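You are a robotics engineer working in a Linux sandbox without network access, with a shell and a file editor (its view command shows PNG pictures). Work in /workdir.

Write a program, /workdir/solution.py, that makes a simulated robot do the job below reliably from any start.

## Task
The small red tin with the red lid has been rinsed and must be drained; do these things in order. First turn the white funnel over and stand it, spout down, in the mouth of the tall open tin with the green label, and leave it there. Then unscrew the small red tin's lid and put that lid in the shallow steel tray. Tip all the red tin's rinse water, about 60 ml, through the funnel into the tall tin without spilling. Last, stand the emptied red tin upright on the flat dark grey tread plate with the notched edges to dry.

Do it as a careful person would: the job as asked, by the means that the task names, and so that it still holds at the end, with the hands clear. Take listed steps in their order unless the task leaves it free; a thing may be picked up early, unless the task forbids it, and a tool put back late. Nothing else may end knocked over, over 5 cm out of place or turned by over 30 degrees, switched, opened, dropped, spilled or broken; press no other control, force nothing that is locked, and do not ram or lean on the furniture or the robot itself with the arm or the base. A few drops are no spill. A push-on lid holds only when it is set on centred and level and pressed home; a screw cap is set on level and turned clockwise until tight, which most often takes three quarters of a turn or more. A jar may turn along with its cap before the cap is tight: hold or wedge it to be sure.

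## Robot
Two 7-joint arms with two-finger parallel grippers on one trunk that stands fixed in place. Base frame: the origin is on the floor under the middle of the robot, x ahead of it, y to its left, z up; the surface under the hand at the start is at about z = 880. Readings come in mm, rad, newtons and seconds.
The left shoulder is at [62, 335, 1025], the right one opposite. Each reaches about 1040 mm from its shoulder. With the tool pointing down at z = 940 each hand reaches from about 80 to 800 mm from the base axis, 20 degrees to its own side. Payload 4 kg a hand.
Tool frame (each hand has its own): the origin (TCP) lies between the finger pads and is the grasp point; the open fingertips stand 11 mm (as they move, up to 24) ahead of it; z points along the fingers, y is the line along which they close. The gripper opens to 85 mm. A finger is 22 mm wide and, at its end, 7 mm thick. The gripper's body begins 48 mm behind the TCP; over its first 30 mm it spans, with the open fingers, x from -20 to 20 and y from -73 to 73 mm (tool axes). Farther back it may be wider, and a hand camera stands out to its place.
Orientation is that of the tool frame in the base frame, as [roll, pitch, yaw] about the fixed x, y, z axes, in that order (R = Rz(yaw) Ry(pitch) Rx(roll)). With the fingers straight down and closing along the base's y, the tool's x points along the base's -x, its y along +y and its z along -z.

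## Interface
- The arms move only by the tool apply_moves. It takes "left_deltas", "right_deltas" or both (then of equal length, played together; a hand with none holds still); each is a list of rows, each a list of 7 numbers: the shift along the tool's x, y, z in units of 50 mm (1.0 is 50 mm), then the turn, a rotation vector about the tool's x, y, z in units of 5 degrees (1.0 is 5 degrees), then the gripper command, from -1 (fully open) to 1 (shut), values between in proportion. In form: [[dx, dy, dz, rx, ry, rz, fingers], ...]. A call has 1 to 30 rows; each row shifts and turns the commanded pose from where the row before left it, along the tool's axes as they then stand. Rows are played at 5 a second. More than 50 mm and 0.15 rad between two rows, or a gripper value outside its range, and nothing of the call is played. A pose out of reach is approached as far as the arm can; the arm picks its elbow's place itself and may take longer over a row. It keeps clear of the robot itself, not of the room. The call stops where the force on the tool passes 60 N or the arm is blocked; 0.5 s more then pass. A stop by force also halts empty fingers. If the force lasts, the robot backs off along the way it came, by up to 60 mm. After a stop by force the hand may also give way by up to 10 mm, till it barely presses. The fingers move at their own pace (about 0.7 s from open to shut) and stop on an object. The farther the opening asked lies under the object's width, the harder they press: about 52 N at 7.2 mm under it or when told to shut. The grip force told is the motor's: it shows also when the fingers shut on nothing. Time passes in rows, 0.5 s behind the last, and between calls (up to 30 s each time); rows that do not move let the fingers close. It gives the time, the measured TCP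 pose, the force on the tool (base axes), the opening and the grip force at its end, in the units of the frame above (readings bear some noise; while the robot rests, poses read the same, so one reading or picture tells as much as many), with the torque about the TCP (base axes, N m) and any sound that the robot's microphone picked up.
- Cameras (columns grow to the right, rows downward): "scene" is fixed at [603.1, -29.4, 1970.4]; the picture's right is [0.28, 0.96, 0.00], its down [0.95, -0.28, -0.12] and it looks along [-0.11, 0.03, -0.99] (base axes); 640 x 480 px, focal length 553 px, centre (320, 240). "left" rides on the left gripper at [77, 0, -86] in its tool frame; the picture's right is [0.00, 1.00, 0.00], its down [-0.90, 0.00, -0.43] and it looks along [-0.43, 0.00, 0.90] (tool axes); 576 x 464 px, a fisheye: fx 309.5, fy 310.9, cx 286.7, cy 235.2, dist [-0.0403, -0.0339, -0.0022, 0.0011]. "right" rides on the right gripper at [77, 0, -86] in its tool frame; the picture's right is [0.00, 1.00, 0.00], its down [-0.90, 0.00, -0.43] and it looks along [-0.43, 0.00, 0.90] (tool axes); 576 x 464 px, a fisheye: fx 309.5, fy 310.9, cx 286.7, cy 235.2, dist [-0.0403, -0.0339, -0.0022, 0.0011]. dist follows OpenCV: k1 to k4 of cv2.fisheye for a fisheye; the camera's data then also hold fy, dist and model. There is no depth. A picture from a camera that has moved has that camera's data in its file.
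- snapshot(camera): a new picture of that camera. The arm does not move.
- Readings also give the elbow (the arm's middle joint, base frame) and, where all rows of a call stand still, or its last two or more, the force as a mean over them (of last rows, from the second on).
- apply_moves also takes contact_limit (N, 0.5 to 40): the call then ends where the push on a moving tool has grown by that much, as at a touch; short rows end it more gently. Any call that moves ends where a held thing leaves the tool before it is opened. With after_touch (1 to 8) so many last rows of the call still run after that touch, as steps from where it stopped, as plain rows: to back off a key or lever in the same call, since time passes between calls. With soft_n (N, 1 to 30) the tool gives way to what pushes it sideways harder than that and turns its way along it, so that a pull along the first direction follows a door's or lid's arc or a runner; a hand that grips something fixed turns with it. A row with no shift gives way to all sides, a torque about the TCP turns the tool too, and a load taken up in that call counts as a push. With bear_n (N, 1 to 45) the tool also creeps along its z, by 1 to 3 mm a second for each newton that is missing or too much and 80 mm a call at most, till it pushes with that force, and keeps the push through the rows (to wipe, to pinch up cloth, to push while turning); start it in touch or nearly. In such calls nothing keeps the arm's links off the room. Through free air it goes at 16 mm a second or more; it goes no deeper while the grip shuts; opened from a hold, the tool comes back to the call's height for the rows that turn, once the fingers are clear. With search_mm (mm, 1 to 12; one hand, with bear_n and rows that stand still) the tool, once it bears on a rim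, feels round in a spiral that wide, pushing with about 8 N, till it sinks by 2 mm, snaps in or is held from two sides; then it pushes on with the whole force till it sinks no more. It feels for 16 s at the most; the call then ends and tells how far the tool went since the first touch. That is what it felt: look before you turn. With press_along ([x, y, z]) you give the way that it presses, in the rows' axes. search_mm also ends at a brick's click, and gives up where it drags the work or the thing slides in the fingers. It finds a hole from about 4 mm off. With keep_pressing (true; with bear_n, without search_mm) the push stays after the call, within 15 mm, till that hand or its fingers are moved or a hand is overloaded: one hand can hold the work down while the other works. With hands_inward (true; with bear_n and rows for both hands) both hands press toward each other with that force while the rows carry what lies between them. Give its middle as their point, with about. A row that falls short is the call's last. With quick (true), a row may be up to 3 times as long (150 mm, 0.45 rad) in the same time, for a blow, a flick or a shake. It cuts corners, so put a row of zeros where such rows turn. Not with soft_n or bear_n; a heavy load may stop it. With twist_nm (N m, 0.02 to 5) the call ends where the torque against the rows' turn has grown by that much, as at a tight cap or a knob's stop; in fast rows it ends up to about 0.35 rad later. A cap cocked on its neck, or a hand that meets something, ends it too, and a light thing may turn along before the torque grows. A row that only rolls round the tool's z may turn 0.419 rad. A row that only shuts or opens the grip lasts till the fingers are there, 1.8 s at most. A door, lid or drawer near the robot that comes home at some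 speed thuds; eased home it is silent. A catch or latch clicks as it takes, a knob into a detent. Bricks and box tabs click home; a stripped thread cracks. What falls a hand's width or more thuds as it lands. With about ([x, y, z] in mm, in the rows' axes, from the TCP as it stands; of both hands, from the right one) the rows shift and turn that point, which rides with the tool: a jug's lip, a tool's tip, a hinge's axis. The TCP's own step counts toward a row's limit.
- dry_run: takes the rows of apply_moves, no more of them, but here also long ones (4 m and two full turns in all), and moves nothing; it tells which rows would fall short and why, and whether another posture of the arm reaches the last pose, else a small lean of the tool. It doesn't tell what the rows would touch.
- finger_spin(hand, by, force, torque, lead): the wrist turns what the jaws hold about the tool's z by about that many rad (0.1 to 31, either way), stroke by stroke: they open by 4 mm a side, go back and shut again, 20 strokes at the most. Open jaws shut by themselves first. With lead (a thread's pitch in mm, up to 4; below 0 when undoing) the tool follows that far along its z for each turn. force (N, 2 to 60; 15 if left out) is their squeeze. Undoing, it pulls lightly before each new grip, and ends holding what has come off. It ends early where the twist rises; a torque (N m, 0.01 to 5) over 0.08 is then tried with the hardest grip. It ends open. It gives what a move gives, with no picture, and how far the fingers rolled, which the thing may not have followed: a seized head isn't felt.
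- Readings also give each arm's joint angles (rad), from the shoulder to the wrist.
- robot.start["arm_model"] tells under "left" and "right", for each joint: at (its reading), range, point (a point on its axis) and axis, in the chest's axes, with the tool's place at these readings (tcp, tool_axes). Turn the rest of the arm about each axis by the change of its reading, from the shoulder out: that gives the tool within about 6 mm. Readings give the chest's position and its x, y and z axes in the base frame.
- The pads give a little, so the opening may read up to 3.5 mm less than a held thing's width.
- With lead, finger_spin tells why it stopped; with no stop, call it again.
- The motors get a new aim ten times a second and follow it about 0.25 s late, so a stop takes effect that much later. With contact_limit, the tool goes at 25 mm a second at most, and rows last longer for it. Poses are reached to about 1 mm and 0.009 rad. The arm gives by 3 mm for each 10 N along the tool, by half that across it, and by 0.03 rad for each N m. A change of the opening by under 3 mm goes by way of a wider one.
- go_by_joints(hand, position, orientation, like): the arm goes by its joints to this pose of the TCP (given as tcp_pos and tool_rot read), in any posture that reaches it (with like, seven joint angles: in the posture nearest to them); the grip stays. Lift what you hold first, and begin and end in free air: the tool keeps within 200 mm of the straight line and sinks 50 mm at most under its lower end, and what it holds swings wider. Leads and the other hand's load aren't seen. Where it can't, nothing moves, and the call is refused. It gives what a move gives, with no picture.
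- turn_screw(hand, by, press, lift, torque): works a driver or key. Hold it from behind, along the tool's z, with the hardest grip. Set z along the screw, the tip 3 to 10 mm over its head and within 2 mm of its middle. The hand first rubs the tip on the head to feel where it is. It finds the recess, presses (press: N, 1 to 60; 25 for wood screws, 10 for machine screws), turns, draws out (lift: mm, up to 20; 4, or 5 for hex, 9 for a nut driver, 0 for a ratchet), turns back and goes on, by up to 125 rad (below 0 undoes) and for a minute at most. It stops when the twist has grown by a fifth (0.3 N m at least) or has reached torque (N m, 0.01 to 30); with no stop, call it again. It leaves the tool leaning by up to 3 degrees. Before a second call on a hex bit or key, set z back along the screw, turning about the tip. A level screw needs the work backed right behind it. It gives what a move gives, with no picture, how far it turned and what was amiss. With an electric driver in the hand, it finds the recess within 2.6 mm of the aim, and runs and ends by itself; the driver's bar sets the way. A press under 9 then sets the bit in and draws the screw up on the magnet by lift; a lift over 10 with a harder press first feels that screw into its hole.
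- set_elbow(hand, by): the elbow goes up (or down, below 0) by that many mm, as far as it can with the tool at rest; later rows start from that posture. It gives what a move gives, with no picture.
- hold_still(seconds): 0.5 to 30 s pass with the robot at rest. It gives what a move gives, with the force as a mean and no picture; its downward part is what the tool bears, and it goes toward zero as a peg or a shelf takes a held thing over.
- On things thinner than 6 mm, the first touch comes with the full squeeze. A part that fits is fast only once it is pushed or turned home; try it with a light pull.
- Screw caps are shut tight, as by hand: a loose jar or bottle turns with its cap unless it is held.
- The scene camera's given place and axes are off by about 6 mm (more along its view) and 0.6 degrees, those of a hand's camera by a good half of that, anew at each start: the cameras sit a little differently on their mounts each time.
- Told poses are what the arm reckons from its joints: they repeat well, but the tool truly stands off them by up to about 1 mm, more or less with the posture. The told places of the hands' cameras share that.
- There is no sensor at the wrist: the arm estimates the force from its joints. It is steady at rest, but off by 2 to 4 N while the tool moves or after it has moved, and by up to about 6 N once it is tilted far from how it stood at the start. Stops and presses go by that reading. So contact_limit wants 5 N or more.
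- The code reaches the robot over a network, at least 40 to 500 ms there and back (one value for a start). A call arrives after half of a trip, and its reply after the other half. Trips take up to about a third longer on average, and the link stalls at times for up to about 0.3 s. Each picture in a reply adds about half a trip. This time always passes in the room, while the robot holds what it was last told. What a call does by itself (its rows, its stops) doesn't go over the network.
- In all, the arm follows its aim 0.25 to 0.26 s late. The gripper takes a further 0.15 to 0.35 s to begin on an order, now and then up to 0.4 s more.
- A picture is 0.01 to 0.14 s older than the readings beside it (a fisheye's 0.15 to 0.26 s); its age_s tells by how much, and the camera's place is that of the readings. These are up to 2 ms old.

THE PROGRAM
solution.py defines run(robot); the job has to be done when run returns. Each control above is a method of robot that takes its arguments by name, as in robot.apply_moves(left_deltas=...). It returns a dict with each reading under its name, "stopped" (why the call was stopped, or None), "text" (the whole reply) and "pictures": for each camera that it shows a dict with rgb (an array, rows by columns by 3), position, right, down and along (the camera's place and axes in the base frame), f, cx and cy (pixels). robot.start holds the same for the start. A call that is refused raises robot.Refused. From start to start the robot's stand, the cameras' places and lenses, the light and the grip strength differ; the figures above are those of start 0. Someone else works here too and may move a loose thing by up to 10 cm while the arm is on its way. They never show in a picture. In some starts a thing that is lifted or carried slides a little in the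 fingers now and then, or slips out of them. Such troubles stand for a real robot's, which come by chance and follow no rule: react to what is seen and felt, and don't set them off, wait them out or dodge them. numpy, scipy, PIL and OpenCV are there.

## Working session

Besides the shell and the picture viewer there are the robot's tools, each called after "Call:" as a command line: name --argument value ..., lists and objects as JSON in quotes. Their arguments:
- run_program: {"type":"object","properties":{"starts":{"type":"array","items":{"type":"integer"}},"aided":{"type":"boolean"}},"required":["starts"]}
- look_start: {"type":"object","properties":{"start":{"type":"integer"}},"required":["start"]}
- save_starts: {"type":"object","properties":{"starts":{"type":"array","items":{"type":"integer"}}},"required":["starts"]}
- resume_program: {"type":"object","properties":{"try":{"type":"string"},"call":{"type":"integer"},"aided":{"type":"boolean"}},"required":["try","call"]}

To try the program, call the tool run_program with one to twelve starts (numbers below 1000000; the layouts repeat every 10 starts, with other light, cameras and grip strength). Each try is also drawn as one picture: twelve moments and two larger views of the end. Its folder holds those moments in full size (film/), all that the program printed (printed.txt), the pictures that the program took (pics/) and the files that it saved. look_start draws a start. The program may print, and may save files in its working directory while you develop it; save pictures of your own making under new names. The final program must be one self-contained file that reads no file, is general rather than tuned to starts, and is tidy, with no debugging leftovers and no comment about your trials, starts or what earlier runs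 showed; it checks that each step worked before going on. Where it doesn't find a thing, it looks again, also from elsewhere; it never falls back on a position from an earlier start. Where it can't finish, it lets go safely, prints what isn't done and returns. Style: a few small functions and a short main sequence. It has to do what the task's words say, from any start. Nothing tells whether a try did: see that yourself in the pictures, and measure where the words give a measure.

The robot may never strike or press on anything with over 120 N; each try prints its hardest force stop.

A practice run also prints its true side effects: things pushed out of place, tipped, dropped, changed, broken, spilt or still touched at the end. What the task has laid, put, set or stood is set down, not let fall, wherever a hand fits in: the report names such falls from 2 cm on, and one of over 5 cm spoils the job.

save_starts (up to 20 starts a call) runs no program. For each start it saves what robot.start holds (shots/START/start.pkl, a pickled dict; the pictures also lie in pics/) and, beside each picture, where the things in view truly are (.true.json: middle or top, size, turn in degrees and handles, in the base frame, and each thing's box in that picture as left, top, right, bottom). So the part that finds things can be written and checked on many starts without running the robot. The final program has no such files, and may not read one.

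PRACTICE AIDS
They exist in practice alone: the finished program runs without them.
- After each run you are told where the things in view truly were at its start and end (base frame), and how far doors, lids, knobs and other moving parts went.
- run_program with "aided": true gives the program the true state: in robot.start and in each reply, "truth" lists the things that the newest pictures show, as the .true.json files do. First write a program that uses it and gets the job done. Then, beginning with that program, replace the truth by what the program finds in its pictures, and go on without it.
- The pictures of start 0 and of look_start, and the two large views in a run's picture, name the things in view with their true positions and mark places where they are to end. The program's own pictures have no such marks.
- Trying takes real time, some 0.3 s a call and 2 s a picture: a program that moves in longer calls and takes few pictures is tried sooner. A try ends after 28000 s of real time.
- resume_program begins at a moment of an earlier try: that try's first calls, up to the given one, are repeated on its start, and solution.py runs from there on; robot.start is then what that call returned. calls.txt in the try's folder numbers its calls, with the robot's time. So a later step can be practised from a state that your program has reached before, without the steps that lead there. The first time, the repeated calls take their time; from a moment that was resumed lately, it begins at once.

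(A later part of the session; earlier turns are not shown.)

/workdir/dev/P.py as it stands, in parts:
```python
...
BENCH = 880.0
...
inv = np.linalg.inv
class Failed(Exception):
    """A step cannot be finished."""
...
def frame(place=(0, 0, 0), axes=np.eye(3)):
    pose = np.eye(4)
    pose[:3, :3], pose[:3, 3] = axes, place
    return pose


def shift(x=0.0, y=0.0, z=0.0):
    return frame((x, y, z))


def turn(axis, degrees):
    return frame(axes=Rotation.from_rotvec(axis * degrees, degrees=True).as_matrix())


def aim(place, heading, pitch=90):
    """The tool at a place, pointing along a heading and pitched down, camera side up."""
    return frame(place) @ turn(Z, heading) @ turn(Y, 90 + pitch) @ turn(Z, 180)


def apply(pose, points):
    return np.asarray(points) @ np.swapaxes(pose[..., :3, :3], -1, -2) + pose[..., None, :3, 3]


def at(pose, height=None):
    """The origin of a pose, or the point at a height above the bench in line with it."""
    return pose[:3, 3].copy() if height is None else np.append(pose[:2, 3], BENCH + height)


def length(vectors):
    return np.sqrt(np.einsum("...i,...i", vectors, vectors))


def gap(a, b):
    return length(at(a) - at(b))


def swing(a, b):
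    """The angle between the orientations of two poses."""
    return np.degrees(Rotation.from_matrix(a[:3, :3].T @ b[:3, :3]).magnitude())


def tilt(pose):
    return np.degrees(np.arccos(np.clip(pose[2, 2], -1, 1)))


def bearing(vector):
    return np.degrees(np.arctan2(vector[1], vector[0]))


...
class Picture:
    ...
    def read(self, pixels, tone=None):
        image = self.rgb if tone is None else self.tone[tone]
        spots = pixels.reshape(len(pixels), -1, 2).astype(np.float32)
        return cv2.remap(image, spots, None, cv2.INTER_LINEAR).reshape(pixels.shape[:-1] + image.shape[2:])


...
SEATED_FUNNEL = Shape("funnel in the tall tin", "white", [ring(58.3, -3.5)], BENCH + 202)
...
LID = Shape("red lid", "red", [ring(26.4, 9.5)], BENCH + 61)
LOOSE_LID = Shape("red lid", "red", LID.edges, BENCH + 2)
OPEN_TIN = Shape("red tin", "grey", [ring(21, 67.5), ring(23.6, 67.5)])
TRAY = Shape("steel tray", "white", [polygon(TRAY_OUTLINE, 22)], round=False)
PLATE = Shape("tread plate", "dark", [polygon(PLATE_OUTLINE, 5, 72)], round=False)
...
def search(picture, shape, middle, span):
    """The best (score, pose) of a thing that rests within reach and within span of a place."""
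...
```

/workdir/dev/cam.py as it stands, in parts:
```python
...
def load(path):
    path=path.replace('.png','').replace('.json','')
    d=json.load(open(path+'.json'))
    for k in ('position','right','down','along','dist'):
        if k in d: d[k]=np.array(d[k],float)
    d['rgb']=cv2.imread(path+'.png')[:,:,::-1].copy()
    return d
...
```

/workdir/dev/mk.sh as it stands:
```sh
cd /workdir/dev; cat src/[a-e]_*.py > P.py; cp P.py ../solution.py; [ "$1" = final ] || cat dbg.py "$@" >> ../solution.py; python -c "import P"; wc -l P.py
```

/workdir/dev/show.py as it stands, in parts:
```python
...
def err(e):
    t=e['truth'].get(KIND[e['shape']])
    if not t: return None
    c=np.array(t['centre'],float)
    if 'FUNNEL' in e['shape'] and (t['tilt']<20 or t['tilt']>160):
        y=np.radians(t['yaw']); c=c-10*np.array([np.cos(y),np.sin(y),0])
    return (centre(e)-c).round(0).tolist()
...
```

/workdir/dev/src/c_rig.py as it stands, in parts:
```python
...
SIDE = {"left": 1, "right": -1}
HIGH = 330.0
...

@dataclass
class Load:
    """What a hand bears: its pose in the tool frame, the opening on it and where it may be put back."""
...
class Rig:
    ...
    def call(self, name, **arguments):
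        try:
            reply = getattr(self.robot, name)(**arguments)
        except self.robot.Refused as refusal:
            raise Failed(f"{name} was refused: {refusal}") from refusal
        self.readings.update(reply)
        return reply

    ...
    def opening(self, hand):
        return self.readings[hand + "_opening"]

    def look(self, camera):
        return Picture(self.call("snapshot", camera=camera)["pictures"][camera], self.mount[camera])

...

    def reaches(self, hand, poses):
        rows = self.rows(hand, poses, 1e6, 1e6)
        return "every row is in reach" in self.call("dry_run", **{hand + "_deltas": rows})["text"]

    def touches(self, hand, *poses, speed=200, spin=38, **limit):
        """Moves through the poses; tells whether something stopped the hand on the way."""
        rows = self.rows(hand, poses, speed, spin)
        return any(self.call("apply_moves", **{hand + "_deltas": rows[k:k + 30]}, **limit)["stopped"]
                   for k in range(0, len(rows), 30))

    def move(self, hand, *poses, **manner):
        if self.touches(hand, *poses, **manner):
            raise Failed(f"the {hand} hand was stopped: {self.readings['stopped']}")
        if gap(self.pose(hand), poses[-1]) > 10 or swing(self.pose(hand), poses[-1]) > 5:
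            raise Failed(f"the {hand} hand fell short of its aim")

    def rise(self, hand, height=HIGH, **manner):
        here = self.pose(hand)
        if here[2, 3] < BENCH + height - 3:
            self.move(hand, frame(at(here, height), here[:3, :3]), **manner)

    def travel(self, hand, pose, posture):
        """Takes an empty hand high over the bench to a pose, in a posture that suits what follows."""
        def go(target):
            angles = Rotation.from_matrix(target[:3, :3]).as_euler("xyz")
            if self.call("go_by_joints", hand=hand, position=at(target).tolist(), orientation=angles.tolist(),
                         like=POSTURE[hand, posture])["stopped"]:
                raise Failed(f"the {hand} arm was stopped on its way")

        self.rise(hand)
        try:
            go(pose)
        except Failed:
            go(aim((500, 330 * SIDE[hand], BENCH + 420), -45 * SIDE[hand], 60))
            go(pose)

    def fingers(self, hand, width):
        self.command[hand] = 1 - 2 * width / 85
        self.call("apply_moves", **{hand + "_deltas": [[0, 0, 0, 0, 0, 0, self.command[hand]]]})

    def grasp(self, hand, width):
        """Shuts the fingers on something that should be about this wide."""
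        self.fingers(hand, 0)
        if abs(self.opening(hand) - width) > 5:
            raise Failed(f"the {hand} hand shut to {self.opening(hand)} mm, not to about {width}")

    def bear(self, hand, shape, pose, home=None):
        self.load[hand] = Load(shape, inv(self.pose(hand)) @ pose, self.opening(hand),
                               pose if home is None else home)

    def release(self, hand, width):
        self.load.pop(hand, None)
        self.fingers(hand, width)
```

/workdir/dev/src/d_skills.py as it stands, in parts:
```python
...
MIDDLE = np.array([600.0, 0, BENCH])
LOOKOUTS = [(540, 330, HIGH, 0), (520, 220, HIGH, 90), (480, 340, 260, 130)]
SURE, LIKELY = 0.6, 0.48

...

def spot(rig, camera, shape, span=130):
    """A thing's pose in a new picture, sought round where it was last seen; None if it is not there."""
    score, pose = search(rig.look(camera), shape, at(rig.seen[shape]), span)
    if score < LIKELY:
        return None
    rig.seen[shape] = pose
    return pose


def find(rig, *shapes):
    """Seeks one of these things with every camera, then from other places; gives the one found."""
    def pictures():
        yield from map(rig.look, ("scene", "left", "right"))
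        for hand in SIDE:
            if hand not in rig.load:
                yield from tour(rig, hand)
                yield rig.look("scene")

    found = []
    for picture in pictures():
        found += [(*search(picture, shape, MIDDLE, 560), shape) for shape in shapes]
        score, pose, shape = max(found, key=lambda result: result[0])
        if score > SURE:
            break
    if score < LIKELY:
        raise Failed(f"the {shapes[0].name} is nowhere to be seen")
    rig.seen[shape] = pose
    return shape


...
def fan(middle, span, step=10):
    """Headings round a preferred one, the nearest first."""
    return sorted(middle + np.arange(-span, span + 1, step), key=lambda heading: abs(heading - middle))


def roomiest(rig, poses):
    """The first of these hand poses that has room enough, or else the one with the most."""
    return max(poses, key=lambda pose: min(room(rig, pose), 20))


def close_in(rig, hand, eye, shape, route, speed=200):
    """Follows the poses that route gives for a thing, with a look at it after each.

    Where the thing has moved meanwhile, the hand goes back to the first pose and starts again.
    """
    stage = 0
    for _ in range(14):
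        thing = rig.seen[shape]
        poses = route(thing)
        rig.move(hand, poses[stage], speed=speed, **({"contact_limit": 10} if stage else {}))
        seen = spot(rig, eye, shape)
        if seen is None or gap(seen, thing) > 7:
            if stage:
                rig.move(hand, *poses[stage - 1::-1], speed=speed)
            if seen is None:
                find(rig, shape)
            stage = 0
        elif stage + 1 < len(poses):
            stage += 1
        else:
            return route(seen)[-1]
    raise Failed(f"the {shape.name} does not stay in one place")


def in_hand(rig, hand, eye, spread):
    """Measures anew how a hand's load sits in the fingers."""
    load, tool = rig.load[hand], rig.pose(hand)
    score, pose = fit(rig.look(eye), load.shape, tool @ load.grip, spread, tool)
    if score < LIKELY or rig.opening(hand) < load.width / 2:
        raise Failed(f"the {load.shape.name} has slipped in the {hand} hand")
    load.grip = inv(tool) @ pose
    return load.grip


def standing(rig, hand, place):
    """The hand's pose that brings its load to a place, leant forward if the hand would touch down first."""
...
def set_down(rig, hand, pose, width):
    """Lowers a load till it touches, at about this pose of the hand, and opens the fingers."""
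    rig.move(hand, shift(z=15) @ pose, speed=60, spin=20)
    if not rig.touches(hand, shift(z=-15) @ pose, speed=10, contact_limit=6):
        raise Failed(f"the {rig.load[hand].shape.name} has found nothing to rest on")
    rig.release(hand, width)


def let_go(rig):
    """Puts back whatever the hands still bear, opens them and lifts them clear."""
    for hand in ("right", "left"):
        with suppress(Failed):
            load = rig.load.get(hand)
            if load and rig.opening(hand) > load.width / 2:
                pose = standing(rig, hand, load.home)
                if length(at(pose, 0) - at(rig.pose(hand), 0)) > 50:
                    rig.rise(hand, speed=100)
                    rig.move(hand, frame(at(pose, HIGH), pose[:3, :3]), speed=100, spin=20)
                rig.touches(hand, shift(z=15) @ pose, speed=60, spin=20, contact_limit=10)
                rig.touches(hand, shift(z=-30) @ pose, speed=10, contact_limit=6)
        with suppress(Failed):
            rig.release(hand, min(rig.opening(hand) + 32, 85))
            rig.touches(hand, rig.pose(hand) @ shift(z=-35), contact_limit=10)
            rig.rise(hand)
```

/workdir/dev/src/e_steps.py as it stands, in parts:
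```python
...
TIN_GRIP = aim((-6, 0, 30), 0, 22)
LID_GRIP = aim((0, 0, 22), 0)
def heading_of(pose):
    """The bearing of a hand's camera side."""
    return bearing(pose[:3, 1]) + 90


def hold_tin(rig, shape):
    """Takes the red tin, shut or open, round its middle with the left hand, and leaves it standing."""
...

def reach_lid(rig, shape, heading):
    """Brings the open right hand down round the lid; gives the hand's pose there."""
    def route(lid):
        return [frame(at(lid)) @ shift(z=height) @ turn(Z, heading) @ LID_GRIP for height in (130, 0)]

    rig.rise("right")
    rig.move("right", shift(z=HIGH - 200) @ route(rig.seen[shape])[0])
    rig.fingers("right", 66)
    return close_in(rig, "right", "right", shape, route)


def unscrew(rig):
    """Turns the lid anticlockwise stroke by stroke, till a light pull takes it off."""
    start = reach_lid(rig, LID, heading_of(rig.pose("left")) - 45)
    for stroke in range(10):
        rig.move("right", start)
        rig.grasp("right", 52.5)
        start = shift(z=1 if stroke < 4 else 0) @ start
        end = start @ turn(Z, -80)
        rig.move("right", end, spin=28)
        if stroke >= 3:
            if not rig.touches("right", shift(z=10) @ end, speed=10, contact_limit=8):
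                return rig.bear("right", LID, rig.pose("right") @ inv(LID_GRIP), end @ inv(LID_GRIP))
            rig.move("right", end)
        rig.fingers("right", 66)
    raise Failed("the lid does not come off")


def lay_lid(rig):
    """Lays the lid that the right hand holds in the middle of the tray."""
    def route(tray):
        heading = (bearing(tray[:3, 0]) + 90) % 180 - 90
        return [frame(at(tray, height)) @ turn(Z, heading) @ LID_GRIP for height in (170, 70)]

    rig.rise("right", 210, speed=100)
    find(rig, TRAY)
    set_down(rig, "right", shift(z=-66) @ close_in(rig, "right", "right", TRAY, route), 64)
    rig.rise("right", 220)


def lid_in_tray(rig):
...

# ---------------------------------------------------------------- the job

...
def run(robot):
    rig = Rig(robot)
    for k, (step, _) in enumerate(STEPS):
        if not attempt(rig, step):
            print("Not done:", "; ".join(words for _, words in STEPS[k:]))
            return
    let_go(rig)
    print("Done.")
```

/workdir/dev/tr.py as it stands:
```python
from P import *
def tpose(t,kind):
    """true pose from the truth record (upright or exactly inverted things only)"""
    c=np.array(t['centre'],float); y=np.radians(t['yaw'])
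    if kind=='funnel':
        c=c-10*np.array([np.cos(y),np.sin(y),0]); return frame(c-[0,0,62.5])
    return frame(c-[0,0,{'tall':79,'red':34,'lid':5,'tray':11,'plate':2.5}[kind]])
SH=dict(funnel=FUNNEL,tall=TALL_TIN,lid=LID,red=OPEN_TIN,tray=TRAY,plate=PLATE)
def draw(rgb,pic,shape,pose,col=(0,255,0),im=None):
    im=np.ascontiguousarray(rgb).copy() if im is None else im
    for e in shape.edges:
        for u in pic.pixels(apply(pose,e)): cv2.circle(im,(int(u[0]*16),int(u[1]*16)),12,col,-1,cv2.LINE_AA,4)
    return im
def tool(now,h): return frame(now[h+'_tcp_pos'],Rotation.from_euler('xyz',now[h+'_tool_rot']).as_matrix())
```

```bash
cd /workdir/dev; python - <<'E'
def sub(p,a,b):
    s=open(p).read(); assert s.count(a)==1,(p,a,s.count(a)); open(p,'w').write(s.replace(a,b))
c,d,e='src/c_rig.py','src/d_skills.py','src/e_steps.py'
sub(c,'''    def reaches(self, hand, poses):
        rows = self.rows(hand, poses, 1e6, 1e6)
        return "every row is in reach" in self.call("dry_run", **{hand + "_deltas": rows})["text"]

''','')
sub(c,'''        if gap(self.pose(hand), poses[-1]) > 10''','''        if hand in self.load and not self.holds(hand):
            raise Failed(f"the {self.load[hand].shape.name} has slipped out of the {hand} hand")
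        if gap(self.pose(hand), poses[-1]) > 10''')
sub(c,'''    def look(self, camera):''','''    def holds(self, hand):
        return hand in self.load and self.opening(hand) > self.load[hand].width / 2

    def look(self, camera):''')
sub(c,'''            self.move(hand, frame(at(here, height), here[:3, :3]), **manner)
''','''            self.move(hand, within_reach(hand, frame(at(here, height), here[:3, :3])), **manner)
''')
sub(c,'''            go(pose)
        except Failed:
            go(aim((500, 330 * SIDE[hand], BENCH + 420), -45 * SIDE[hand], 60))
            go(pose)
''','''            go(within_reach(hand, pose))
        except Failed:
            go(aim((500, 330 * SIDE[hand], BENCH + 420), -45 * SIDE[hand], 60))
            go(within_reach(hand, pose))
''')
sub(c,'''@dataclass
class Load:''','''def within_reach(hand, pose):
    """The pose, drawn towards the shoulder if the arm is too short for it."""
    arm = at(pose @ shift(z=-310)) - (62, 335 * SIDE[hand], 1025)
    return frame(arm * min(0, 715 / length(arm) - 1)) @ pose


@dataclass
class Load:''')
sub(d,'''def spot(rig, camera, shape, span=130):
    """A thing's pose in a new picture, sought round where it was last seen; None if it is not there."""
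    score, pose = search(rig.look(camera), shape, at(rig.seen[shape]), span)
    if score < LIKELY:
        return None
''','''def spot(rig, camera, shape):
    """A thing's pose in a new picture, sought round where it was last seen; None if it is not there."""
    score, pose = search(rig.look(camera), shape, at(rig.seen[shape]), NEAR)
    if score < (PLAUSIBLE if gap(pose, rig.seen[shape]) < 7 else LIKELY):
        return None
''')
sub(d,'SURE, LIKELY = 0.6, 0.48','SURE, LIKELY, PLAUSIBLE = 0.6, 0.48, 0.36\nNEAR, EVERYWHERE = 130, 560')
sub(d,'''def find(rig, *shapes):
    """Seeks one of these things with every camera, then from other places; gives the one found."""''','''def find(rig, shape, middle=MIDDLE, span=EVERYWHERE):
    """Seeks a thing with every camera, and then from other places till it is sure."""''')
sub(d,'''        found += [(*search(picture, shape, MIDDLE, 560), shape) for shape in shapes]
        score, pose, shape = max(found, key=lambda result: result[0])
''','''        found.append(search(picture, shape, middle, span))
        score, pose = max(found, key=lambda result: result[0])
''')
sub(d,'''        raise Failed(f"the {shapes[0].name} is nowhere to be seen")
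    rig.seen[shape] = pose
    return shape
''','''        raise Failed(f"the {shape.name} is nowhere to be seen")
    rig.seen[shape] = pose
''')
sub(d,'''                find(rig, shape)
            stage = 0''','''                find(rig, shape, at(thing), NEAR)
            stage = 0''')
sub(d,'''    if score < LIKELY or rig.opening(hand) < load.width / 2:
''','''    if score < PLAUSIBLE:
''')
sub(d,'''            load = rig.load.get(hand)
            if load and rig.opening(hand) > load.width / 2:
                pose = standing(rig, hand, load.home)
''','''            if rig.holds(hand):
                pose = standing(rig, hand, rig.load[hand].home)
''')
sub(d,'''rig.move(hand, frame(at(pose, HIGH), pose[:3, :3]), speed=100, spin=20)''','''rig.move(hand, within_reach(hand, frame(at(pose, HIGH), pose[:3, :3])), speed=100, spin=20)''')
s=open(e).read()
i=s.index('def reach_lid'); j=s.index('# ---------------------------------------------------------------- the job')
s=s[:i]+'''def reach_lid(rig, shape, heading):
    """Brings the open right hand down round the lid; gives the hand's pose there."""
    def route(lid):
        return [frame(at(lid)) @ shift(z=height) @ turn(Z, heading) @ LID_GRIP for height in (130, 0)]

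    rig.rise("right")
    rig.move("right", within_reach("right", shift(z=HIGH - 200) @ route(rig.seen[shape])[0]))
    rig.fingers("right", 66)
    return close_in(rig, "right", "right", shape, route)


def unscrew(rig):
    """Turns the lid anticlockwise stroke by stroke, till a light pull takes it off."""
    start = reach_lid(rig, LID, heading_of(rig.pose("left")) - 45)
    for stroke in range(10):
        rig.move("right", start)
        rig.grasp("right", 52.5)
        start = shift(z=1 if stroke < 4 else 0) @ start
        end = start @ turn(Z, -80)
        rig.move("right", end, spin=28)
        if stroke >= 3:
            if not rig.touches("right", shift(z=10) @ end, speed=10, contact_limit=8):
                return
            rig.move("right", end)
        rig.fingers("right", 66)
    raise Failed("the lid does not come off")


def lay_lid(rig):
    """Lays the lid that the right hand holds in the middle of the tray."""
    def route(tray):
        heading = (bearing(tray[:3, 0]) + 90) % 180 - 90
        return [frame(at(tray, height)) @ turn(Z, heading) @ LID_GRIP for height in (170, 70)]

    rig.seen[LOOSE_LID] = frame(at(rig.seen[TRAY], 2))
    rig.bear("right", LOOSE_LID, rig.pose("right") @ inv(LID_GRIP), rig.seen[LOOSE_LID])
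    rig.rise("right", 190, speed=100)
    set_down(rig, "right", shift(z=-66) @ close_in(rig, "right", "right", TRAY, route), 64)
    rig.rise("right", 220)


def lid_in_tray(rig):
    x, y, _ = at(inv(rig.seen[TRAY]) @ rig.seen[LOOSE_LID])
    return abs(x) < 30 and abs(y) < 55


def open_tin(rig):
    """Takes the lid off and lays it in the tray; a lid that is off already is fetched from where it lies."""
    find(rig, TRAY)
    if LOOSE_LID in rig.seen:
        find(rig, LOOSE_LID)
        if lid_in_tray(rig):
            return
        rig.travel("right", aim(at(rig.seen[LOOSE_LID], HIGH), 0), "down")
        rig.move("right", reach_lid(rig, LOOSE_LID, 0))
        rig.grasp("right", 52.5)
    else:
        find(rig, LID)
        hold_tin(rig, LID)
        unscrew(rig)
    lay_lid(rig)
    if spot(rig, "right", LOOSE_LID) is None or not lid_in_tray(rig):
        raise Failed("the lid is not in the tray")


def tin_grip(rig):
    return in_hand(rig, "left", "left", (12, 2, 12, 3, 15, 3))


def firm_tin_grip(rig):
    """How the open tin sits in the left hand; it must still be square and held low."""
    grip = tin_grip(rig)
    along, _, height = at(inv(grip))
    if swing(inv(grip), TIN_GRIP) > 18 or height > 39 or not -17 < along < 16:
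        raise Failed("the red tin has slid too far in the fingers")
    return grip


def fetch_tin(rig):
    """Takes the open tin again if it had to be put down."""
    if "left" not in rig.load:
        find(rig, OPEN_TIN, at(rig.seen[OPEN_TIN]), NEAR)
        hold_tin(rig, OPEN_TIN)


def lift_tin(rig):
    """Lifts the open tin gently to above the funnel's rim, with looks at how it sits on the way."""
    for height, speed in ((65, 25), (110, 25), (290, 75)):
        firm_tin_grip(rig)
        rig.rise("left", height, speed=speed)


def tipped(funnel, degrees, grip):
    """The left hand's pose with the tin tipped sideways, its lip just short of the funnel's middle."""
    height = np.interp(degrees, (0, 50), (100, 58))
    lip = frame(at(funnel)) @ turn(Z, -60) @ shift(0, -8, height)
    return lip @ turn(X, -degrees) @ shift(0, -24, -68) @ inv(grip)


def tip(rig, degrees, step):
    """Tips the tin about its lip from its present slant to another, by steps."""
    grip = rig.load["left"].grip
    now = tilt(rig.pose("left") @ grip)
    slants = np.linspace(now, degrees, 2 + int(abs(degrees - now) / step))[1:]
    rig.move("left", *(tipped(rig.seen[SEATED_FUNNEL], slant, grip) for slant in slants))


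def drain_tin(rig):
    """Pours the red tin out over the funnel, slowly and till it points well downward."""
    def route(funnel):
        upright = tipped(funnel, 0, firm_tin_grip(rig))
        return [shift(z=30) @ upright, upright]

    fetch_tin(rig)
    rig.rise("right")
    rig.move("right", aim(at(rig.seen[SEATED_FUNNEL], 390) + (30, -270, 0), 75, 40))
    lift_tin(rig)
    rig.move("left", close_in(rig, "left", "right", SEATED_FUNNEL, route, speed=100))
    try:
        for degrees, step in ((45, 5), (91, 2), (127, 3)):
            tip(rig, degrees, step)
            slant = tilt(rig.pose("left") @ tin_grip(rig))
        rig.call("hold_still", seconds=3)
    finally:
        tip(rig, 0, 5)
    if slant < 112:
        raise Failed("the red tin was not tipped far enough")


def park_tin(rig):
    """Stands the red tin in the middle of the tread plate and draws the hand away."""
    def route(plate):
        tin_grip(rig)
        place = frame(apply(plate, [(5, 2, 5)])[0])
        pose = roomiest(rig, [standing(rig, "left", place @ turn(Z, h)) for h in fan(-45, 40)])
        return [shift(z=height) @ pose for height in (255, 60)]

    find(rig, PLATE)
    if "left" not in rig.load:
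        fetch_tin(rig)
        lift_tin(rig)
    rig.rise("left", 290, speed=100)
    rig.move("right", aim(at(rig.seen[PLATE], 300) + (-170, -230, 0), 60, 45))
    pose = close_in(rig, "left", "right", PLATE, route, speed=100)
    set_down(rig, "left", shift(z=-60) @ pose, 85)
    rig.move("left", rig.pose("left") @ shift(z=-20), speed=50)
    rig.rise("left", 160, speed=100)
    tin = spot(rig, "left", OPEN_TIN)
    if tin is None or gap(tin, rig.seen[PLATE]) > 25:
        raise Failed("the red tin does not stand on the plate")
    rig.rise("left")


'''+s[j:]
s=s.replace('''    let_go(rig)
    print("Done.")''','''    print("Done.")''')
open(e,'w').write(s)
sub(c,'''    def release(self, hand, width):
        self.load.pop(hand, None)
''','''    def release(self, hand, width):
        if load := self.load.pop(hand, None):
            self.seen[load.shape] = frame(at(self.pose(hand) @ load.grip, load.shape.rest - BENCH))
''')
E
sh mk.sh; python --version
```

```text
804 P.py
Python 3.13.15
```

Call:
run_program --starts '[21,22,23,24,25,26,27,28]' --aided true

```text
start 21: the program ran to its end; ended at 273 s after 152 calls; force stops 0; side effects: none; picture: runs/014_start21/film.png
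truly, at the start (base frame, mm): funnel middle [450.0, 240.0, 942.0], turned -90.0 degrees; steam oil tin middle [500.0, 50.0, 959.0], turned -90.0 degrees; tapping paste tin middle [420.0, -130.0, 914.0], turned -90.0 degrees; tread plate middle [751.0, 93.0, 883.0], turned -90.0 degrees; lid middle [420.0, -130.0, 946.0], turned -90.0 degrees; lid middle [370.0, 130.0, 885.0], turned -90.0 degrees; steel parts tray middle [400.0, -320.0, 891.0], turned -90.0 degrees
truly, at the end (base frame, mm): funnel middle [495.0, 60.0, 1019.0], turned 111.0 degrees; steam oil tin middle [500.0, 50.0, 959.0], turned -90.0 degrees; tapping paste tin middle [752.0, 94.0, 918.0], turned -83.0 degrees; tread plate middle [751.0, 93.0, 883.0], turned -90.0 degrees; union nut on the gauge pipe middle [583.0, -156.0, 886.0], turned -89.0 degrees; pressure gauge middle [652.0, -167.0, 890.0], turned -89.0 degrees; thick copper pipe middle [644.0, -145.0, 887.0], turned -90.0 degrees; thin copper pipe middle [670.0, -151.0, 882.0], turned -90.0 degrees; union nut on the bent pipe middle [625.0, -214.0, 885.0], turned -90.0 degrees; bent copper pipe middle [660.0, -233.0, 887.0], turned -90.0 degrees; valve adjuster middle [758.0, -70.0, 909.0], turned to -0.0 degrees (shut -180.0, open 180.0); valve adjuster middle [756.0, -20.0, 909.0], turned to 0.0 degrees (shut -180.0, open 180.0); copper channel middle [657.0, -3.0, 884.0], turned -90.0 degrees; safety valve middle [758.0, -70.0, 894.0], turned -90.0 degrees; copper washer middle [728.0, -202.0, 881.0], turned -90.0 degrees; safety valve middle [756.0, -20.0, 894.0], turned -90.0 degrees
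truly, parts that move: timer dial turns from 0 (shut) to 120 (open) degrees: 0 at the start, 0 to 0 on the way, 0 at the end; valve lever turns from 0 (shut) to 60 (open) degrees: -0 at the start, -0 to -0 on the way, -0 at the end; valve adjuster turns from -180 (shut) to 180 (open) degrees: 0 at the start, 0 to 0 on the way, 0 at the end; valve adjuster turns from -180 (shut) to 180 (open) degrees: 0 at the start, 0 to 0 on the way, 0 at the end; valve adjuster turns from -180 (shut) to 180 (open) degrees: -0 at the start, -0 to -0 on the way, -0 at the end; pump lever turns from 0 (shut) to 30 (open) degrees: -0 at the start, -0 to -0 on the way, -0 at the end
Done.

start 22: the program ran to its end; ended at 290 s after 148 calls; force stops 0; side effects: none; picture: runs/014_start22/film.png
truly, at the start (base frame, mm): funnel middle [500.0, 190.0, 942.0], turned -90.0 degrees; steam oil tin middle [550.0, 0.0, 959.0], turned -90.0 degrees; tapping paste tin middle [470.0, -180.0, 914.0], turned -90.0 degrees; tread plate middle [801.0, 43.0, 883.0], turned -90.0 degrees; lid middle [470.0, -180.0, 946.0], turned -90.0 degrees; lid middle [420.0, 80.0, 885.0], turned -90.0 degrees; steel parts tray middle [450.0, -370.0, 891.0], turned -90.0 degrees
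truly, at the end (base frame, mm): funnel middle [544.0, 8.0, 1019.0], turned 115.0 degrees; steam oil tin middle [550.0, 0.0, 959.0], turned -90.0 degrees; tapping paste tin middle [807.0, 46.0, 918.0], turned -98.0 degrees; tread plate middle [801.0, 43.0, 883.0], turned -90.0 degrees; union nut on the gauge pipe middle [633.0, -206.0, 886.0], turned -89.0 degrees; pressure gauge middle [702.0, -217.0, 890.0], turned -89.0 degrees; thick copper pipe middle [694.0, -195.0, 887.0], turned -90.0 degrees; union nut on the bent pipe middle [675.0, -264.0, 885.0], turned -90.0 degrees; thin copper pipe middle [720.0, -201.0, 882.0], turned -90.0 degrees; bent copper pipe middle [710.0, -283.0, 887.0], turned -90.0 degrees; valve adjuster middle [806.0, -70.0, 909.0], turned to 0.0 degrees (shut -180.0, open 180.0); valve adjuster middle [808.0, -120.0, 909.0], turned to -0.0 degrees (shut -180.0, open 180.0); copper channel middle [707.0, -53.0, 884.0], turned -90.0 degrees; copper washer middle [778.0, -252.0, 881.0], turned -90.0 degrees; safety valve middle [806.0, -70.0, 894.0], turned -90.0 degrees; safety valve middle [808.0, -120.0, 894.0], turned -90.0 degrees
truly, parts that move: timer dial turns from 0 (shut) to 120 (open) degrees: 0 at the start, 0 to 0 on the way, 0 at the end; valve lever turns from 0 (shut) to 60 (open) degrees: -0 at the start, -0 to -0 on the way, -0 at the end; valve adjuster turns from -180 (shut) to 180 (open) degrees: 0 at the start, 0 to 0 on the way, -0 at the end; valve adjuster turns from -180 (shut) to 180 (open) degrees: 0 at the start, 0 to 0 on the way, 0 at the end; valve adjuster turns from -180 (shut) to 180 (open) degrees: -0 at the start, -0 to -0 on the way, -0 at the end
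Done.

start 23: the program ran to its end; ended at 257 s after 146 calls; force stops 0; side effects: none; picture: runs/014_start23/film.png
truly, at the start (base frame, mm): funnel middle [500.0, 240.0, 942.0], turned -90.0 degrees; steam oil tin middle [550.0, 50.0, 959.0], turned -90.0 degrees; tapping paste tin middle [470.0, -130.0, 914.0], turned -90.0 degrees; tread plate middle [801.0, 93.0, 883.0], turned -90.0 degrees; lid middle [470.0, -130.0, 946.0], turned -90.0 degrees; lid middle [420.0, 130.0, 885.0], turned -90.0 degrees; steel parts tray middle [450.0, -320.0, 891.0], turned -90.0 degrees
truly, at the end (base frame, mm): funnel middle [546.0, 60.0, 1019.0], turned 111.0 degrees; steam oil tin middle [550.0, 50.0, 959.0], turned -90.0 degrees; tapping paste tin middle [806.0, 93.0, 918.0], turned -87.0 degrees; tread plate middle [801.0, 93.0, 883.0], turned -90.0 degrees; union nut on the gauge pipe middle [633.0, -156.0, 886.0], turned -89.0 degrees; pressure gauge middle [702.0, -167.0, 890.0], turned -89.0 degrees; thick copper pipe middle [694.0, -145.0, 887.0], turned -90.0 degrees; union nut on the bent pipe middle [675.0, -214.0, 885.0], turned -90.0 degrees; thin copper pipe middle [720.0, -151.0, 882.0], turned -90.0 degrees; bent copper pipe middle [710.0, -233.0, 887.0], turned -90.0 degrees; valve adjuster middle [806.0, -20.0, 909.0], turned to 0.0 degrees (shut -180.0, open 180.0); valve adjuster middle [808.0, -70.0, 909.0], turned to -0.0 degrees (shut -180.0, open 180.0); copper channel middle [707.0, -3.0, 884.0], turned -90.0 degrees; safety valve middle [806.0, -20.0, 894.0], turned -90.0 degrees; copper trough middle [706.0, 36.0, 885.0], turned -90.0 degrees; copper washer middle [778.0, -202.0, 881.0], turned -90.0 degrees
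truly, parts that move: valve lever turns from 0 (shut) to 60 (open) degrees: -0 at the start, -0 to -0 on the way, -0 at the end; valve adjuster turns from -180 (shut) to 180 (open) degrees: 0 at the start, 0 to 0 on the way, -0 at the end; valve adjuster turns from -180 (shut) to 180 (open) degrees: 0 at the start, 0 to 0 on the way, 0 at the end; valve adjuster turns from -180 (shut) to 180 (open) degrees: -0 at the start, -0 to -0 on the way, -0 at the end
Done.

start 24: the program ran to its end; ended at 259 s after 152 calls; force stops 0; side effects: none; picture: runs/014_start24/film.png
truly, at the start (base frame, mm): funnel middle [450.0, 240.0, 942.0], turned -90.0 degrees; steam oil tin middle [500.0, 50.0, 959.0], turned -90.0 degrees; tapping paste tin middle [420.0, -130.0, 914.0], turned -90.0 degrees; tread plate middle [751.0, 93.0, 883.0], turned -90.0 degrees; lid middle [420.0, -130.0, 946.0], turned -90.0 degrees; lid middle [370.0, 130.0, 885.0], turned -90.0 degrees; steel parts tray middle [400.0, -320.0, 891.0], turned -90.0 degrees
truly, at the end (base frame, mm): funnel middle [499.0, 60.0, 1019.0], turned 100.0 degrees; steam oil tin middle [500.0, 50.0, 959.0], turned -90.0 degrees; tapping paste tin middle [754.0, 96.0, 918.0], turned -93.0 degrees; tread plate middle [751.0, 93.0, 883.0], turned -90.0 degrees; union nut on the gauge pipe middle [583.0, -156.0, 886.0], turned -89.0 degrees; pressure gauge middle [652.0, -167.0, 890.0], turned -89.0 degrees; thick copper pipe middle [644.0, -145.0, 887.0], turned -90.0 degrees; thin copper pipe middle [670.0, -151.0, 882.0], turned -90.0 degrees; union nut on the bent pipe middle [625.0, -214.0, 885.0], turned -90.0 degrees; bent copper pipe middle [660.0, -233.0, 887.0], turned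 -90.0 degrees; copper channel middle [657.0, -3.0, 884.0], turned -90.0 degrees; valve adjuster middle [758.0, -70.0, 909.0], turned to -0.0 degrees (shut -180.0, open 180.0); valve adjuster middle [756.0, -20.0, 909.0], turned to 0.0 degrees (shut -180.0, open 180.0); safety valve middle [758.0, -70.0, 894.0], turned -90.0 degrees; copper trough middle [656.0, 36.0, 885.0], turned -90.0 degrees; safety valve middle [756.0, -20.0, 894.0], turned -90.0 degrees
truly, parts that move: timer dial turns from 0 (shut) to 120 (open) degrees: 0 at the start, 0 to 0 on the way, 0 at the end; valve lever turns from 0 (shut) to 60 (open) degrees: -0 at the start, -0 to -0 on the way, -0 at the end; valve adjuster turns from -180 (shut) to 180 (open) degrees: 0 at the start, 0 to 0 on the way, -0 at the end; valve adjuster turns from -180 (shut) to 180 (open) degrees: 0 at the start, 0 to 0 on the way, 0 at the end; valve adjuster turns from -180 (shut) to 180 (open) degrees: -0 at the start, -0 to -0 on the way, -0 at the end; pump lever turns from 0 (shut) to 30 (open) degrees: -0 at the start, -0 to -0 on the way, -0 at the end
Done.

start 25: the program ran to its end; ended at 324 s after 145 calls; force stops 0; side effects: none; picture: runs/014_start25/film.png
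truly, at the start (base frame, mm): funnel middle [500.0, 190.0, 942.0], turned -90.0 degrees; steam oil tin middle [550.0, 0.0, 959.0], turned -90.0 degrees; tapping paste tin middle [470.0, -180.0, 914.0], turned -90.0 degrees; tread plate middle [801.0, 43.0, 883.0], turned -90.0 degrees; lid middle [470.0, -180.0, 946.0], turned -90.0 degrees; lid middle [420.0, 80.0, 885.0], turned -90.0 degrees; steel parts tray middle [450.0, -370.0, 891.0], turned -90.0 degrees
truly, at the end (base frame, mm): funnel middle [546.0, 10.0, 1019.0], turned 112.0 degrees; steam oil tin middle [550.0, 0.0, 959.0], turned -90.0 degrees; tapping paste tin middle [804.0, 44.0, 918.0], turned -96.0 degrees; tread plate middle [801.0, 43.0, 883.0], turned -90.0 degrees; union nut on the gauge pipe middle [633.0, -206.0, 886.0], turned -89.0 degrees; pressure gauge middle [702.0, -217.0, 890.0], turned -89.0 degrees; thick copper pipe middle [694.0, -195.0, 887.0], turned -90.0 degrees; union nut on the bent pipe middle [675.0, -264.0, 885.0], turned -90.0 degrees; thin copper pipe middle [720.0, -201.0, 882.0], turned -90.0 degrees; bent copper pipe middle [710.0, -283.0, 887.0], turned -90.0 degrees; valve adjuster middle [806.0, -70.0, 909.0], turned to 0.0 degrees (shut -180.0, open 180.0); valve adjuster middle [808.0, -120.0, 909.0], turned to -0.0 degrees (shut -180.0, open 180.0); copper channel middle [707.0, -53.0, 884.0], turned -90.0 degrees; copper washer middle [778.0, -252.0, 881.0], turned -90.0 degrees; safety valve middle [808.0, -120.0, 894.0], turned -90.0 degrees; safety valve middle [806.0, -70.0, 894.0], turned -90.0 degrees
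truly, parts that move: timer dial turns from 0 (shut) to 120 (open) degrees: 0 at the start, 0 to 0 on the way, 0 at the end; valve lever turns from 0 (shut) to 60 (open) degrees: -0 at the start, -0 to -0 on the way, -0 at the end; valve adjuster turns from -180 (shut) to 180 (open) degrees: 0 at the start, 0 to 0 on the way, 0 at the end; valve adjuster turns from -180 (shut) to 180 (open) degrees: -0 at the start, -0 to -0 on the way, -0 at the end; valve adjuster turns from -180 (shut) to 180 (open) degrees: 0 at the start, 0 to 0 on the way, -0 at the end
Done.

start 26: the program ran to its end; ended at 253 s after 152 calls; force stops 0; side effects: none; picture: runs/014_start26/film.png
truly, at the start (base frame, mm): funnel middle [500.0, 240.0, 942.0], turned -90.0 degrees; steam oil tin middle [550.0, 50.0, 959.0], turned -90.0 degrees; tapping paste tin middle [470.0, -130.0, 914.0], turned -90.0 degrees; tread plate middle [801.0, 93.0, 883.0], turned -90.0 degrees; lid middle [470.0, -130.0, 946.0], turned -90.0 degrees; lid middle [420.0, 130.0, 885.0], turned -90.0 degrees; steel parts tray middle [450.0, -320.0, 891.0], turned -90.0 degrees
truly, at the end (base frame, mm): funnel middle [545.0, 60.0, 1019.0], turned 111.0 degrees; steam oil tin middle [550.0, 50.0, 959.0], turned -90.0 degrees; tapping paste tin middle [803.0, 93.0, 918.0], turned -93.0 degrees; tread plate middle [801.0, 93.0, 883.0], turned -90.0 degrees; union nut on the gauge pipe middle [633.0, -156.0, 886.0], turned -89.0 degrees; pressure gauge middle [702.0, -167.0, 890.0], turned -89.0 degrees; thick copper pipe middle [694.0, -145.0, 887.0], turned -90.0 degrees; union nut on the bent pipe middle [675.0, -214.0, 885.0], turned -90.0 degrees; thin copper pipe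 middle [720.0, -151.0, 882.0], turned -90.0 degrees; bent copper pipe middle [710.0, -233.0, 887.0], turned -90.0 degrees; valve adjuster middle [806.0, -20.0, 909.0], turned to 0.0 degrees (shut -180.0, open 180.0); valve adjuster middle [808.0, -70.0, 909.0], turned to -0.0 degrees (shut -180.0, open 180.0); copper washer middle [778.0, -202.0, 881.0], turned -90.0 degrees; copper channel middle [707.0, -3.0, 884.0], turned -90.0 degrees; safety valve middle [808.0, -70.0, 894.0], turned -90.0 degrees; safety valve middle [806.0, -20.0, 894.0], turned -90.0 degrees
truly, parts that move: valve adjuster turns from -180 (shut) to 180 (open) degrees: 0 at the start, 0 to 0 on the way, -0 at the end; valve adjuster turns from -180 (shut) to 180 (open) degrees: 0 at the start, 0 to 0 on the way, 0 at the end; valve adjuster turns from -180 (shut) to 180 (open) degrees: -0 at the start, -0 to -0 on the way, -0 at the end
Done.

start 27: the program ran to its end; ended at 299 s after 152 calls; force stops 0; side effects: none; picture: runs/014_start27/film.png
truly, at the start (base frame, mm): funnel middle [450.0, 240.0, 942.0], turned -90.0 degrees; steam oil tin middle [500.0, 50.0, 959.0], turned -90.0 degrees; tapping paste tin middle [420.0, -130.0, 914.0], turned -90.0 degrees; tread plate middle [751.0, 93.0, 883.0], turned -90.0 degrees; lid middle [420.0, -130.0, 946.0], turned -90.0 degrees; lid middle [370.0, 130.0, 885.0], turned -90.0 degrees; steel parts tray middle [400.0, -320.0, 891.0], turned -90.0 degrees
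truly, at the end (base frame, mm): funnel middle [494.0, 59.0, 1018.0], turned 119.0 degrees; steam oil tin middle [500.0, 50.0, 959.0], turned -90.0 degrees; tapping paste tin middle [754.0, 93.0, 918.0], turned -88.0 degrees; tread plate middle [751.0, 93.0, 883.0], turned -90.0 degrees; union nut on the gauge pipe middle [583.0, -156.0, 886.0], turned -89.0 degrees; pressure gauge middle [652.0, -167.0, 890.0], turned -89.0 degrees; thick copper pipe middle [644.0, -145.0, 887.0], turned -90.0 degrees; union nut on the bent pipe middle [625.0, -214.0, 885.0], turned -90.0 degrees; thin copper pipe middle [670.0, -151.0, 882.0], turned -90.0 degrees; bent copper pipe middle [660.0, -233.0, 887.0], turned -90.0 degrees; valve adjuster middle [756.0, -20.0, 909.0], turned to 0.0 degrees (shut -180.0, open 180.0); valve adjuster middle [758.0, -70.0, 909.0], turned to -0.0 degrees (shut -180.0, open 180.0); copper channel middle [657.0, -3.0, 884.0], turned -90.0 degrees; safety valve middle [756.0, -20.0, 894.0], turned -90.0 degrees; copper washer middle [728.0, -202.0, 881.0], turned -90.0 degrees; copper trough middle [656.0, 36.0, 885.0], turned -90.0 degrees
truly, parts that move: valve adjuster turns from -180 (shut) to 180 (open) degrees: 0 at the start, 0 to 0 on the way, 0 at the end; timer dial turns from 0 (shut) to 120 (open) degrees: 0 at the start, 0 to 0 on the way, 0 at the end; valve lever turns from 0 (shut) to 60 (open) degrees: -0 at the start, -0 to -0 on the way, -0 at the end; valve adjuster turns from -180 (shut) to 180 (open) degrees: 0 at the start, 0 to 0 on the way, 0 at the end; valve adjuster turns from -180 (shut) to 180 (open) degrees: -0 at the start, -0 to -0 on the way, -0 at the end; pump lever turns from 0 (shut) to 30 (open) degrees: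 -0 at the start, -0 to -0 on the way, -0 at the end
Done.

start 28: the program ran to its end; ended at 304 s after 152 calls; force stops 0; side effects: none; picture: runs/014_start28/film.png
truly, at the start (base frame, mm): funnel middle [500.0, 190.0, 942.0], turned -90.0 degrees; steam oil tin middle [550.0, 0.0, 959.0], turned -90.0 degrees; tapping paste tin middle [470.0, -180.0, 914.0], turned -90.0 degrees; tread plate middle [801.0, 43.0, 883.0], turned -90.0 degrees; lid middle [470.0, -180.0, 946.0], turned -90.0 degrees; lid middle [420.0, 80.0, 885.0], turned -90.0 degrees; steel parts tray middle [450.0, -370.0, 891.0], turned -90.0 degrees
truly, at the end (base frame, mm): funnel middle [545.0, 11.0, 1020.0], turned 109.0 degrees; steam oil tin middle [550.0, 0.0, 959.0], turned -90.0 degrees; tapping paste tin middle [808.0, 43.0, 918.0], turned -91.0 degrees; tread plate middle [801.0, 43.0, 883.0], turned -90.0 degrees; union nut on the gauge pipe middle [633.0, -206.0, 886.0], turned -89.0 degrees; pressure gauge middle [702.0, -217.0, 890.0], turned -89.0 degrees; thick copper pipe middle [694.0, -195.0, 887.0], turned -90.0 degrees; thin copper pipe middle [720.0, -201.0, 882.0], turned -90.0 degrees; union nut on the bent pipe middle [675.0, -264.0, 885.0], turned -90.0 degrees; bent copper pipe middle [710.0, -283.0, 887.0], turned -90.0 degrees; valve adjuster middle [808.0, -120.0, 909.0], turned to -0.0 degrees (shut -180.0, open 180.0); copper channel middle [707.0, -53.0, 884.0], turned -90.0 degrees; valve adjuster middle [806.0, -70.0, 909.0], turned to 0.0 degrees (shut -180.0, open 180.0); safety valve middle [808.0, -120.0, 894.0], turned -90.0 degrees; copper washer middle [778.0, -252.0, 881.0], turned -90.0 degrees; copper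 trough middle [706.0, -14.0, 885.0], turned -90.0 degrees
truly, parts that move: timer dial turns from 0 (shut) to 120 (open) degrees: 0 at the start, 0 to 0 on the way, 0 at the end; valve lever turns from 0 (shut) to 60 (open) degrees: -0 at the start, -0 to -0 on the way, -0 at the end; valve adjuster turns from -180 (shut) to 180 (open) degrees: 0 at the start, 0 to 0 on the way, 0 at the end; valve adjuster turns from -180 (shut) to 180 (open) degrees: -0 at the start, -0 to -0 on the way, -0 at the end; valve adjuster turns from -180 (shut) to 180 (open) degrees: 0 at the start, 0 to 0 on the way, 0 at the end
Done.
```

```bash
cd /workdir/dev; cat > stats.py <<'E'
import pickle,sys,glob,collections,numpy as np
from show import *
S=collections.defaultdict(list)
for pat in sys.argv[1:]:
  for d in sorted(glob.glob('/workdir/runs/'+pat+'*')):
    try: L=pickle.load(open(d+'/log.pkl','rb'))
    except Exception: continue
    notes=[]; last={}; g={}; cnt=collections.Counter()
    for e in L:
        if e['kind']=='call':
            now=e['now']
            if e['stopped'] and 'set_down' not in e['where']: notes.append('stop@%s:%s'%(e['where'].split('/')[-2],e['stopped'][:50]))
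        elif e['kind']=='refused': notes.append('refused@'+e['where'])
        else:
            w=e['where'].split('/'); key=(w[0],w[1] if len(w)>2 else '',w[-1],e['cam'],e['shape'])
            S[key].append((e['score'],err(e) if not('FUNNEL' in e['shape'] and 30<tilt(e['pose'])<150) else None))
            if e['kind']=='search' and e['cam']!='scene':
                if e['shape'] in last and gap(last[e['shape']],e['pose'])>7: notes.append('moved %s %.0f'%(e['shape'],gap(last[e['shape']],e['pose'])))
                last[e['shape']]=e['pose']
            if w[-1]=='in_hand':
                h='right' if 'seat_funnel' in w else 'left'; G=inv(tool(now,h))@e['pose']; k=(h,e['shape'])
                if k in g:
                    a=np.degrees(np.arccos(np.clip(G[:3,2]@g[k][:3,2],-1,1))); dd=gap(G@shift(z=30),g[k]@shift(z=30))
                    if a>3.5 or dd>5: notes.append('slid %s-%s@%s %.0fmm %.0fdeg'%(h[0],e['shape'][:4],w[1][:5],dd,a))
                g[k]=G
    print(d.split('/')[-1],'; '.join(notes))
for k,v in S.items():
    sc=[s for s,_ in v]; er=np.array([e for _,e in v if e is not None]).reshape(-1,3)
    print('%-62s n=%3d score %.2f %.2f %.2f'%(' '.join(k),len(v),min(sc),np.median(sc),max(sc)),'maxerr',np.abs(er).max(0).astype(int) if len(er) else '')
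E
python stats.py 014_; ls ../runs/014_start21/pics | grep png | tr '\n' ' '; cat mont.py
```

```text
014_start21 
014_start22 moved FUNNEL 93
014_start23 
014_start24 
014_start25 
014_start26 
014_start27 
014_start28 slid l-OPEN@tin_g 5mm 1deg; slid l-OPEN@close 6mm 2deg
survey  find scene TALL_TIN                                    n=  8 score 0.63 0.72 0.76 maxerr [12 16  0]
stand_funnel  find scene FUNNEL                                n=  8 score 0.64 0.78 0.78 maxerr [14 22  0]
stand_funnel pick_funnel spot left FUNNEL                      n= 34 score 0.61 0.72 0.76 maxerr [2 2 0]
stand_funnel pick_funnel in_hand left FUNNEL                   n=  8 score 0.62 0.63 0.66 maxerr [2 3 2]
stand_funnel pass_funnel in_hand left FUNNEL                   n= 16 score 0.53 0.55 0.58 maxerr 
stand_funnel seat_funnel in_hand left FUNNEL                   n= 16 score 0.56 0.60 0.63 maxerr [3 4 4]
stand_funnel seat_funnel spot right TALL_TIN                   n= 21 score 0.66 0.72 0.77 maxerr [3 2 0]
stand_funnel  check_seat left SEATED_FUNNEL                    n=  8 score 0.67 0.70 0.71 maxerr [2 5 2]
open_tin  find scene TRAY                                      n=  8 score 0.62 0.75 0.78 maxerr [17 24  0]
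open_tin  find scene LID                                       n=  8 score 0.68 0.79 0.79 maxerr [16 15  0]
open_tin hold_tin spot left LID                                n= 21 score 0.66 0.70 0.73 maxerr [3 2 0]
open_tin unscrew spot right LID                                n= 16 score 0.62 0.69 0.75 maxerr [2 2 1]
open_tin lay_lid spot right TRAY                               n= 22 score 0.43 0.58 0.72 maxerr [3 2 0]
open_tin  spot right LOOSE_LID                                 n=  8 score 0.74 0.77 0.78 maxerr [2 2 2]
drain_tin lift_tin in_hand left OPEN_TIN                       n= 24 score 0.70 0.73 0.77 maxerr [3 3 1]
drain_tin close_in in_hand left OPEN_TIN                       n= 24 score 0.71 0.75 0.78 maxerr [3 2 1]
drain_tin close_in spot right SEATED_FUNNEL                    n= 16 score 0.51 0.57 0.63 maxerr [4 6 2]
drain_tin tin_grip in_hand left OPEN_TIN                       n= 24 score 0.66 0.69 0.76 maxerr [2 3 2]
park_tin  find scene PLATE                                     n=  8 score 0.64 0.67 0.70 maxerr [16 21  0]
park_tin close_in in_hand left OPEN_TIN                        n= 30 score 0.71 0.73 0.76 maxerr [3 2 1]
park_tin close_in spot right PLATE                             n= 22 score 0.50 0.65 0.67 maxerr [3 3 0]
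park_tin  spot left OPEN_TIN                                   n=  8 score 0.57 0.60 0.62 maxerr [3 3 4]
000_left.png 000_right.png 000_scene.png 001_left.png 005_left.png 007_left.png 010_left.png 011_right.png 015_right.png 017_right.png 020_right.png 021_scene.png 022_scene.png 027_left.png 028_left.png 030_left.png 033_left.png 035_left.png 040_left.png 048_left.png 051_left.png 060_left.png 062_right.png 064_right.png 066_right.png 069_left.png 074_left.png 075_scene.png 076_scene.png 083_left.png 086_left.png 088_left.png 096_right.png 099_right.png 122_right.png 124_right.png 127_right.png 132_right.png 136_left.png 138_left.png 140_left.png 143_left.png 145_right.png 146_left.png 148_right.png 149_left.png 153_left.png 155_left.png 157_left.png 161_scene.png 164_left.png 166_right.png 167_left.png 169_right.png 170_left.png 173_right.png 174_left.png 180_left.png import sys
from PIL import Image, ImageDraw
def mont(files,out,cols=3,scale=1.0,crop=None):
    ims=[]
    for f in files:
        im=Image.open(f).convert('RGB') if isinstance(f,str) else Image.fromarray(f)
        if crop: im=im.crop(crop)
        im=im.resize((int(im.width*scale),int(im.height*scale)),Image.BICUBIC)
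        if isinstance(f,str): ImageDraw.Draw(im).text((3,3),'/'.join(f.split('/')[-3::2]),fill=(255,255,0))
        ims.append(im)
    w=max(i.width for i in ims); h=max(i.height for i in ims)
    W=Image.new('RGB',(w*min(cols,len(ims)),h*((len(ims)+cols-1)//cols)))
    for k,im in enumerate(ims): W.paste(im,((k%cols)*w,(k//cols)*h))
    W.save(out)
if __name__=='__main__':
    mont(sys.argv[4:],sys.argv[1],int(sys.argv[2]),float(sys.argv[3]))
```

```bash
cd /workdir/dev; P=../runs/014_start21/pics; python mont.py m.png 3 0.8 $P/{136_left,153_left,155_left,157_left,164_left,180_left,132_right,148_right,166_right}.png
```

```text
(no output)
```

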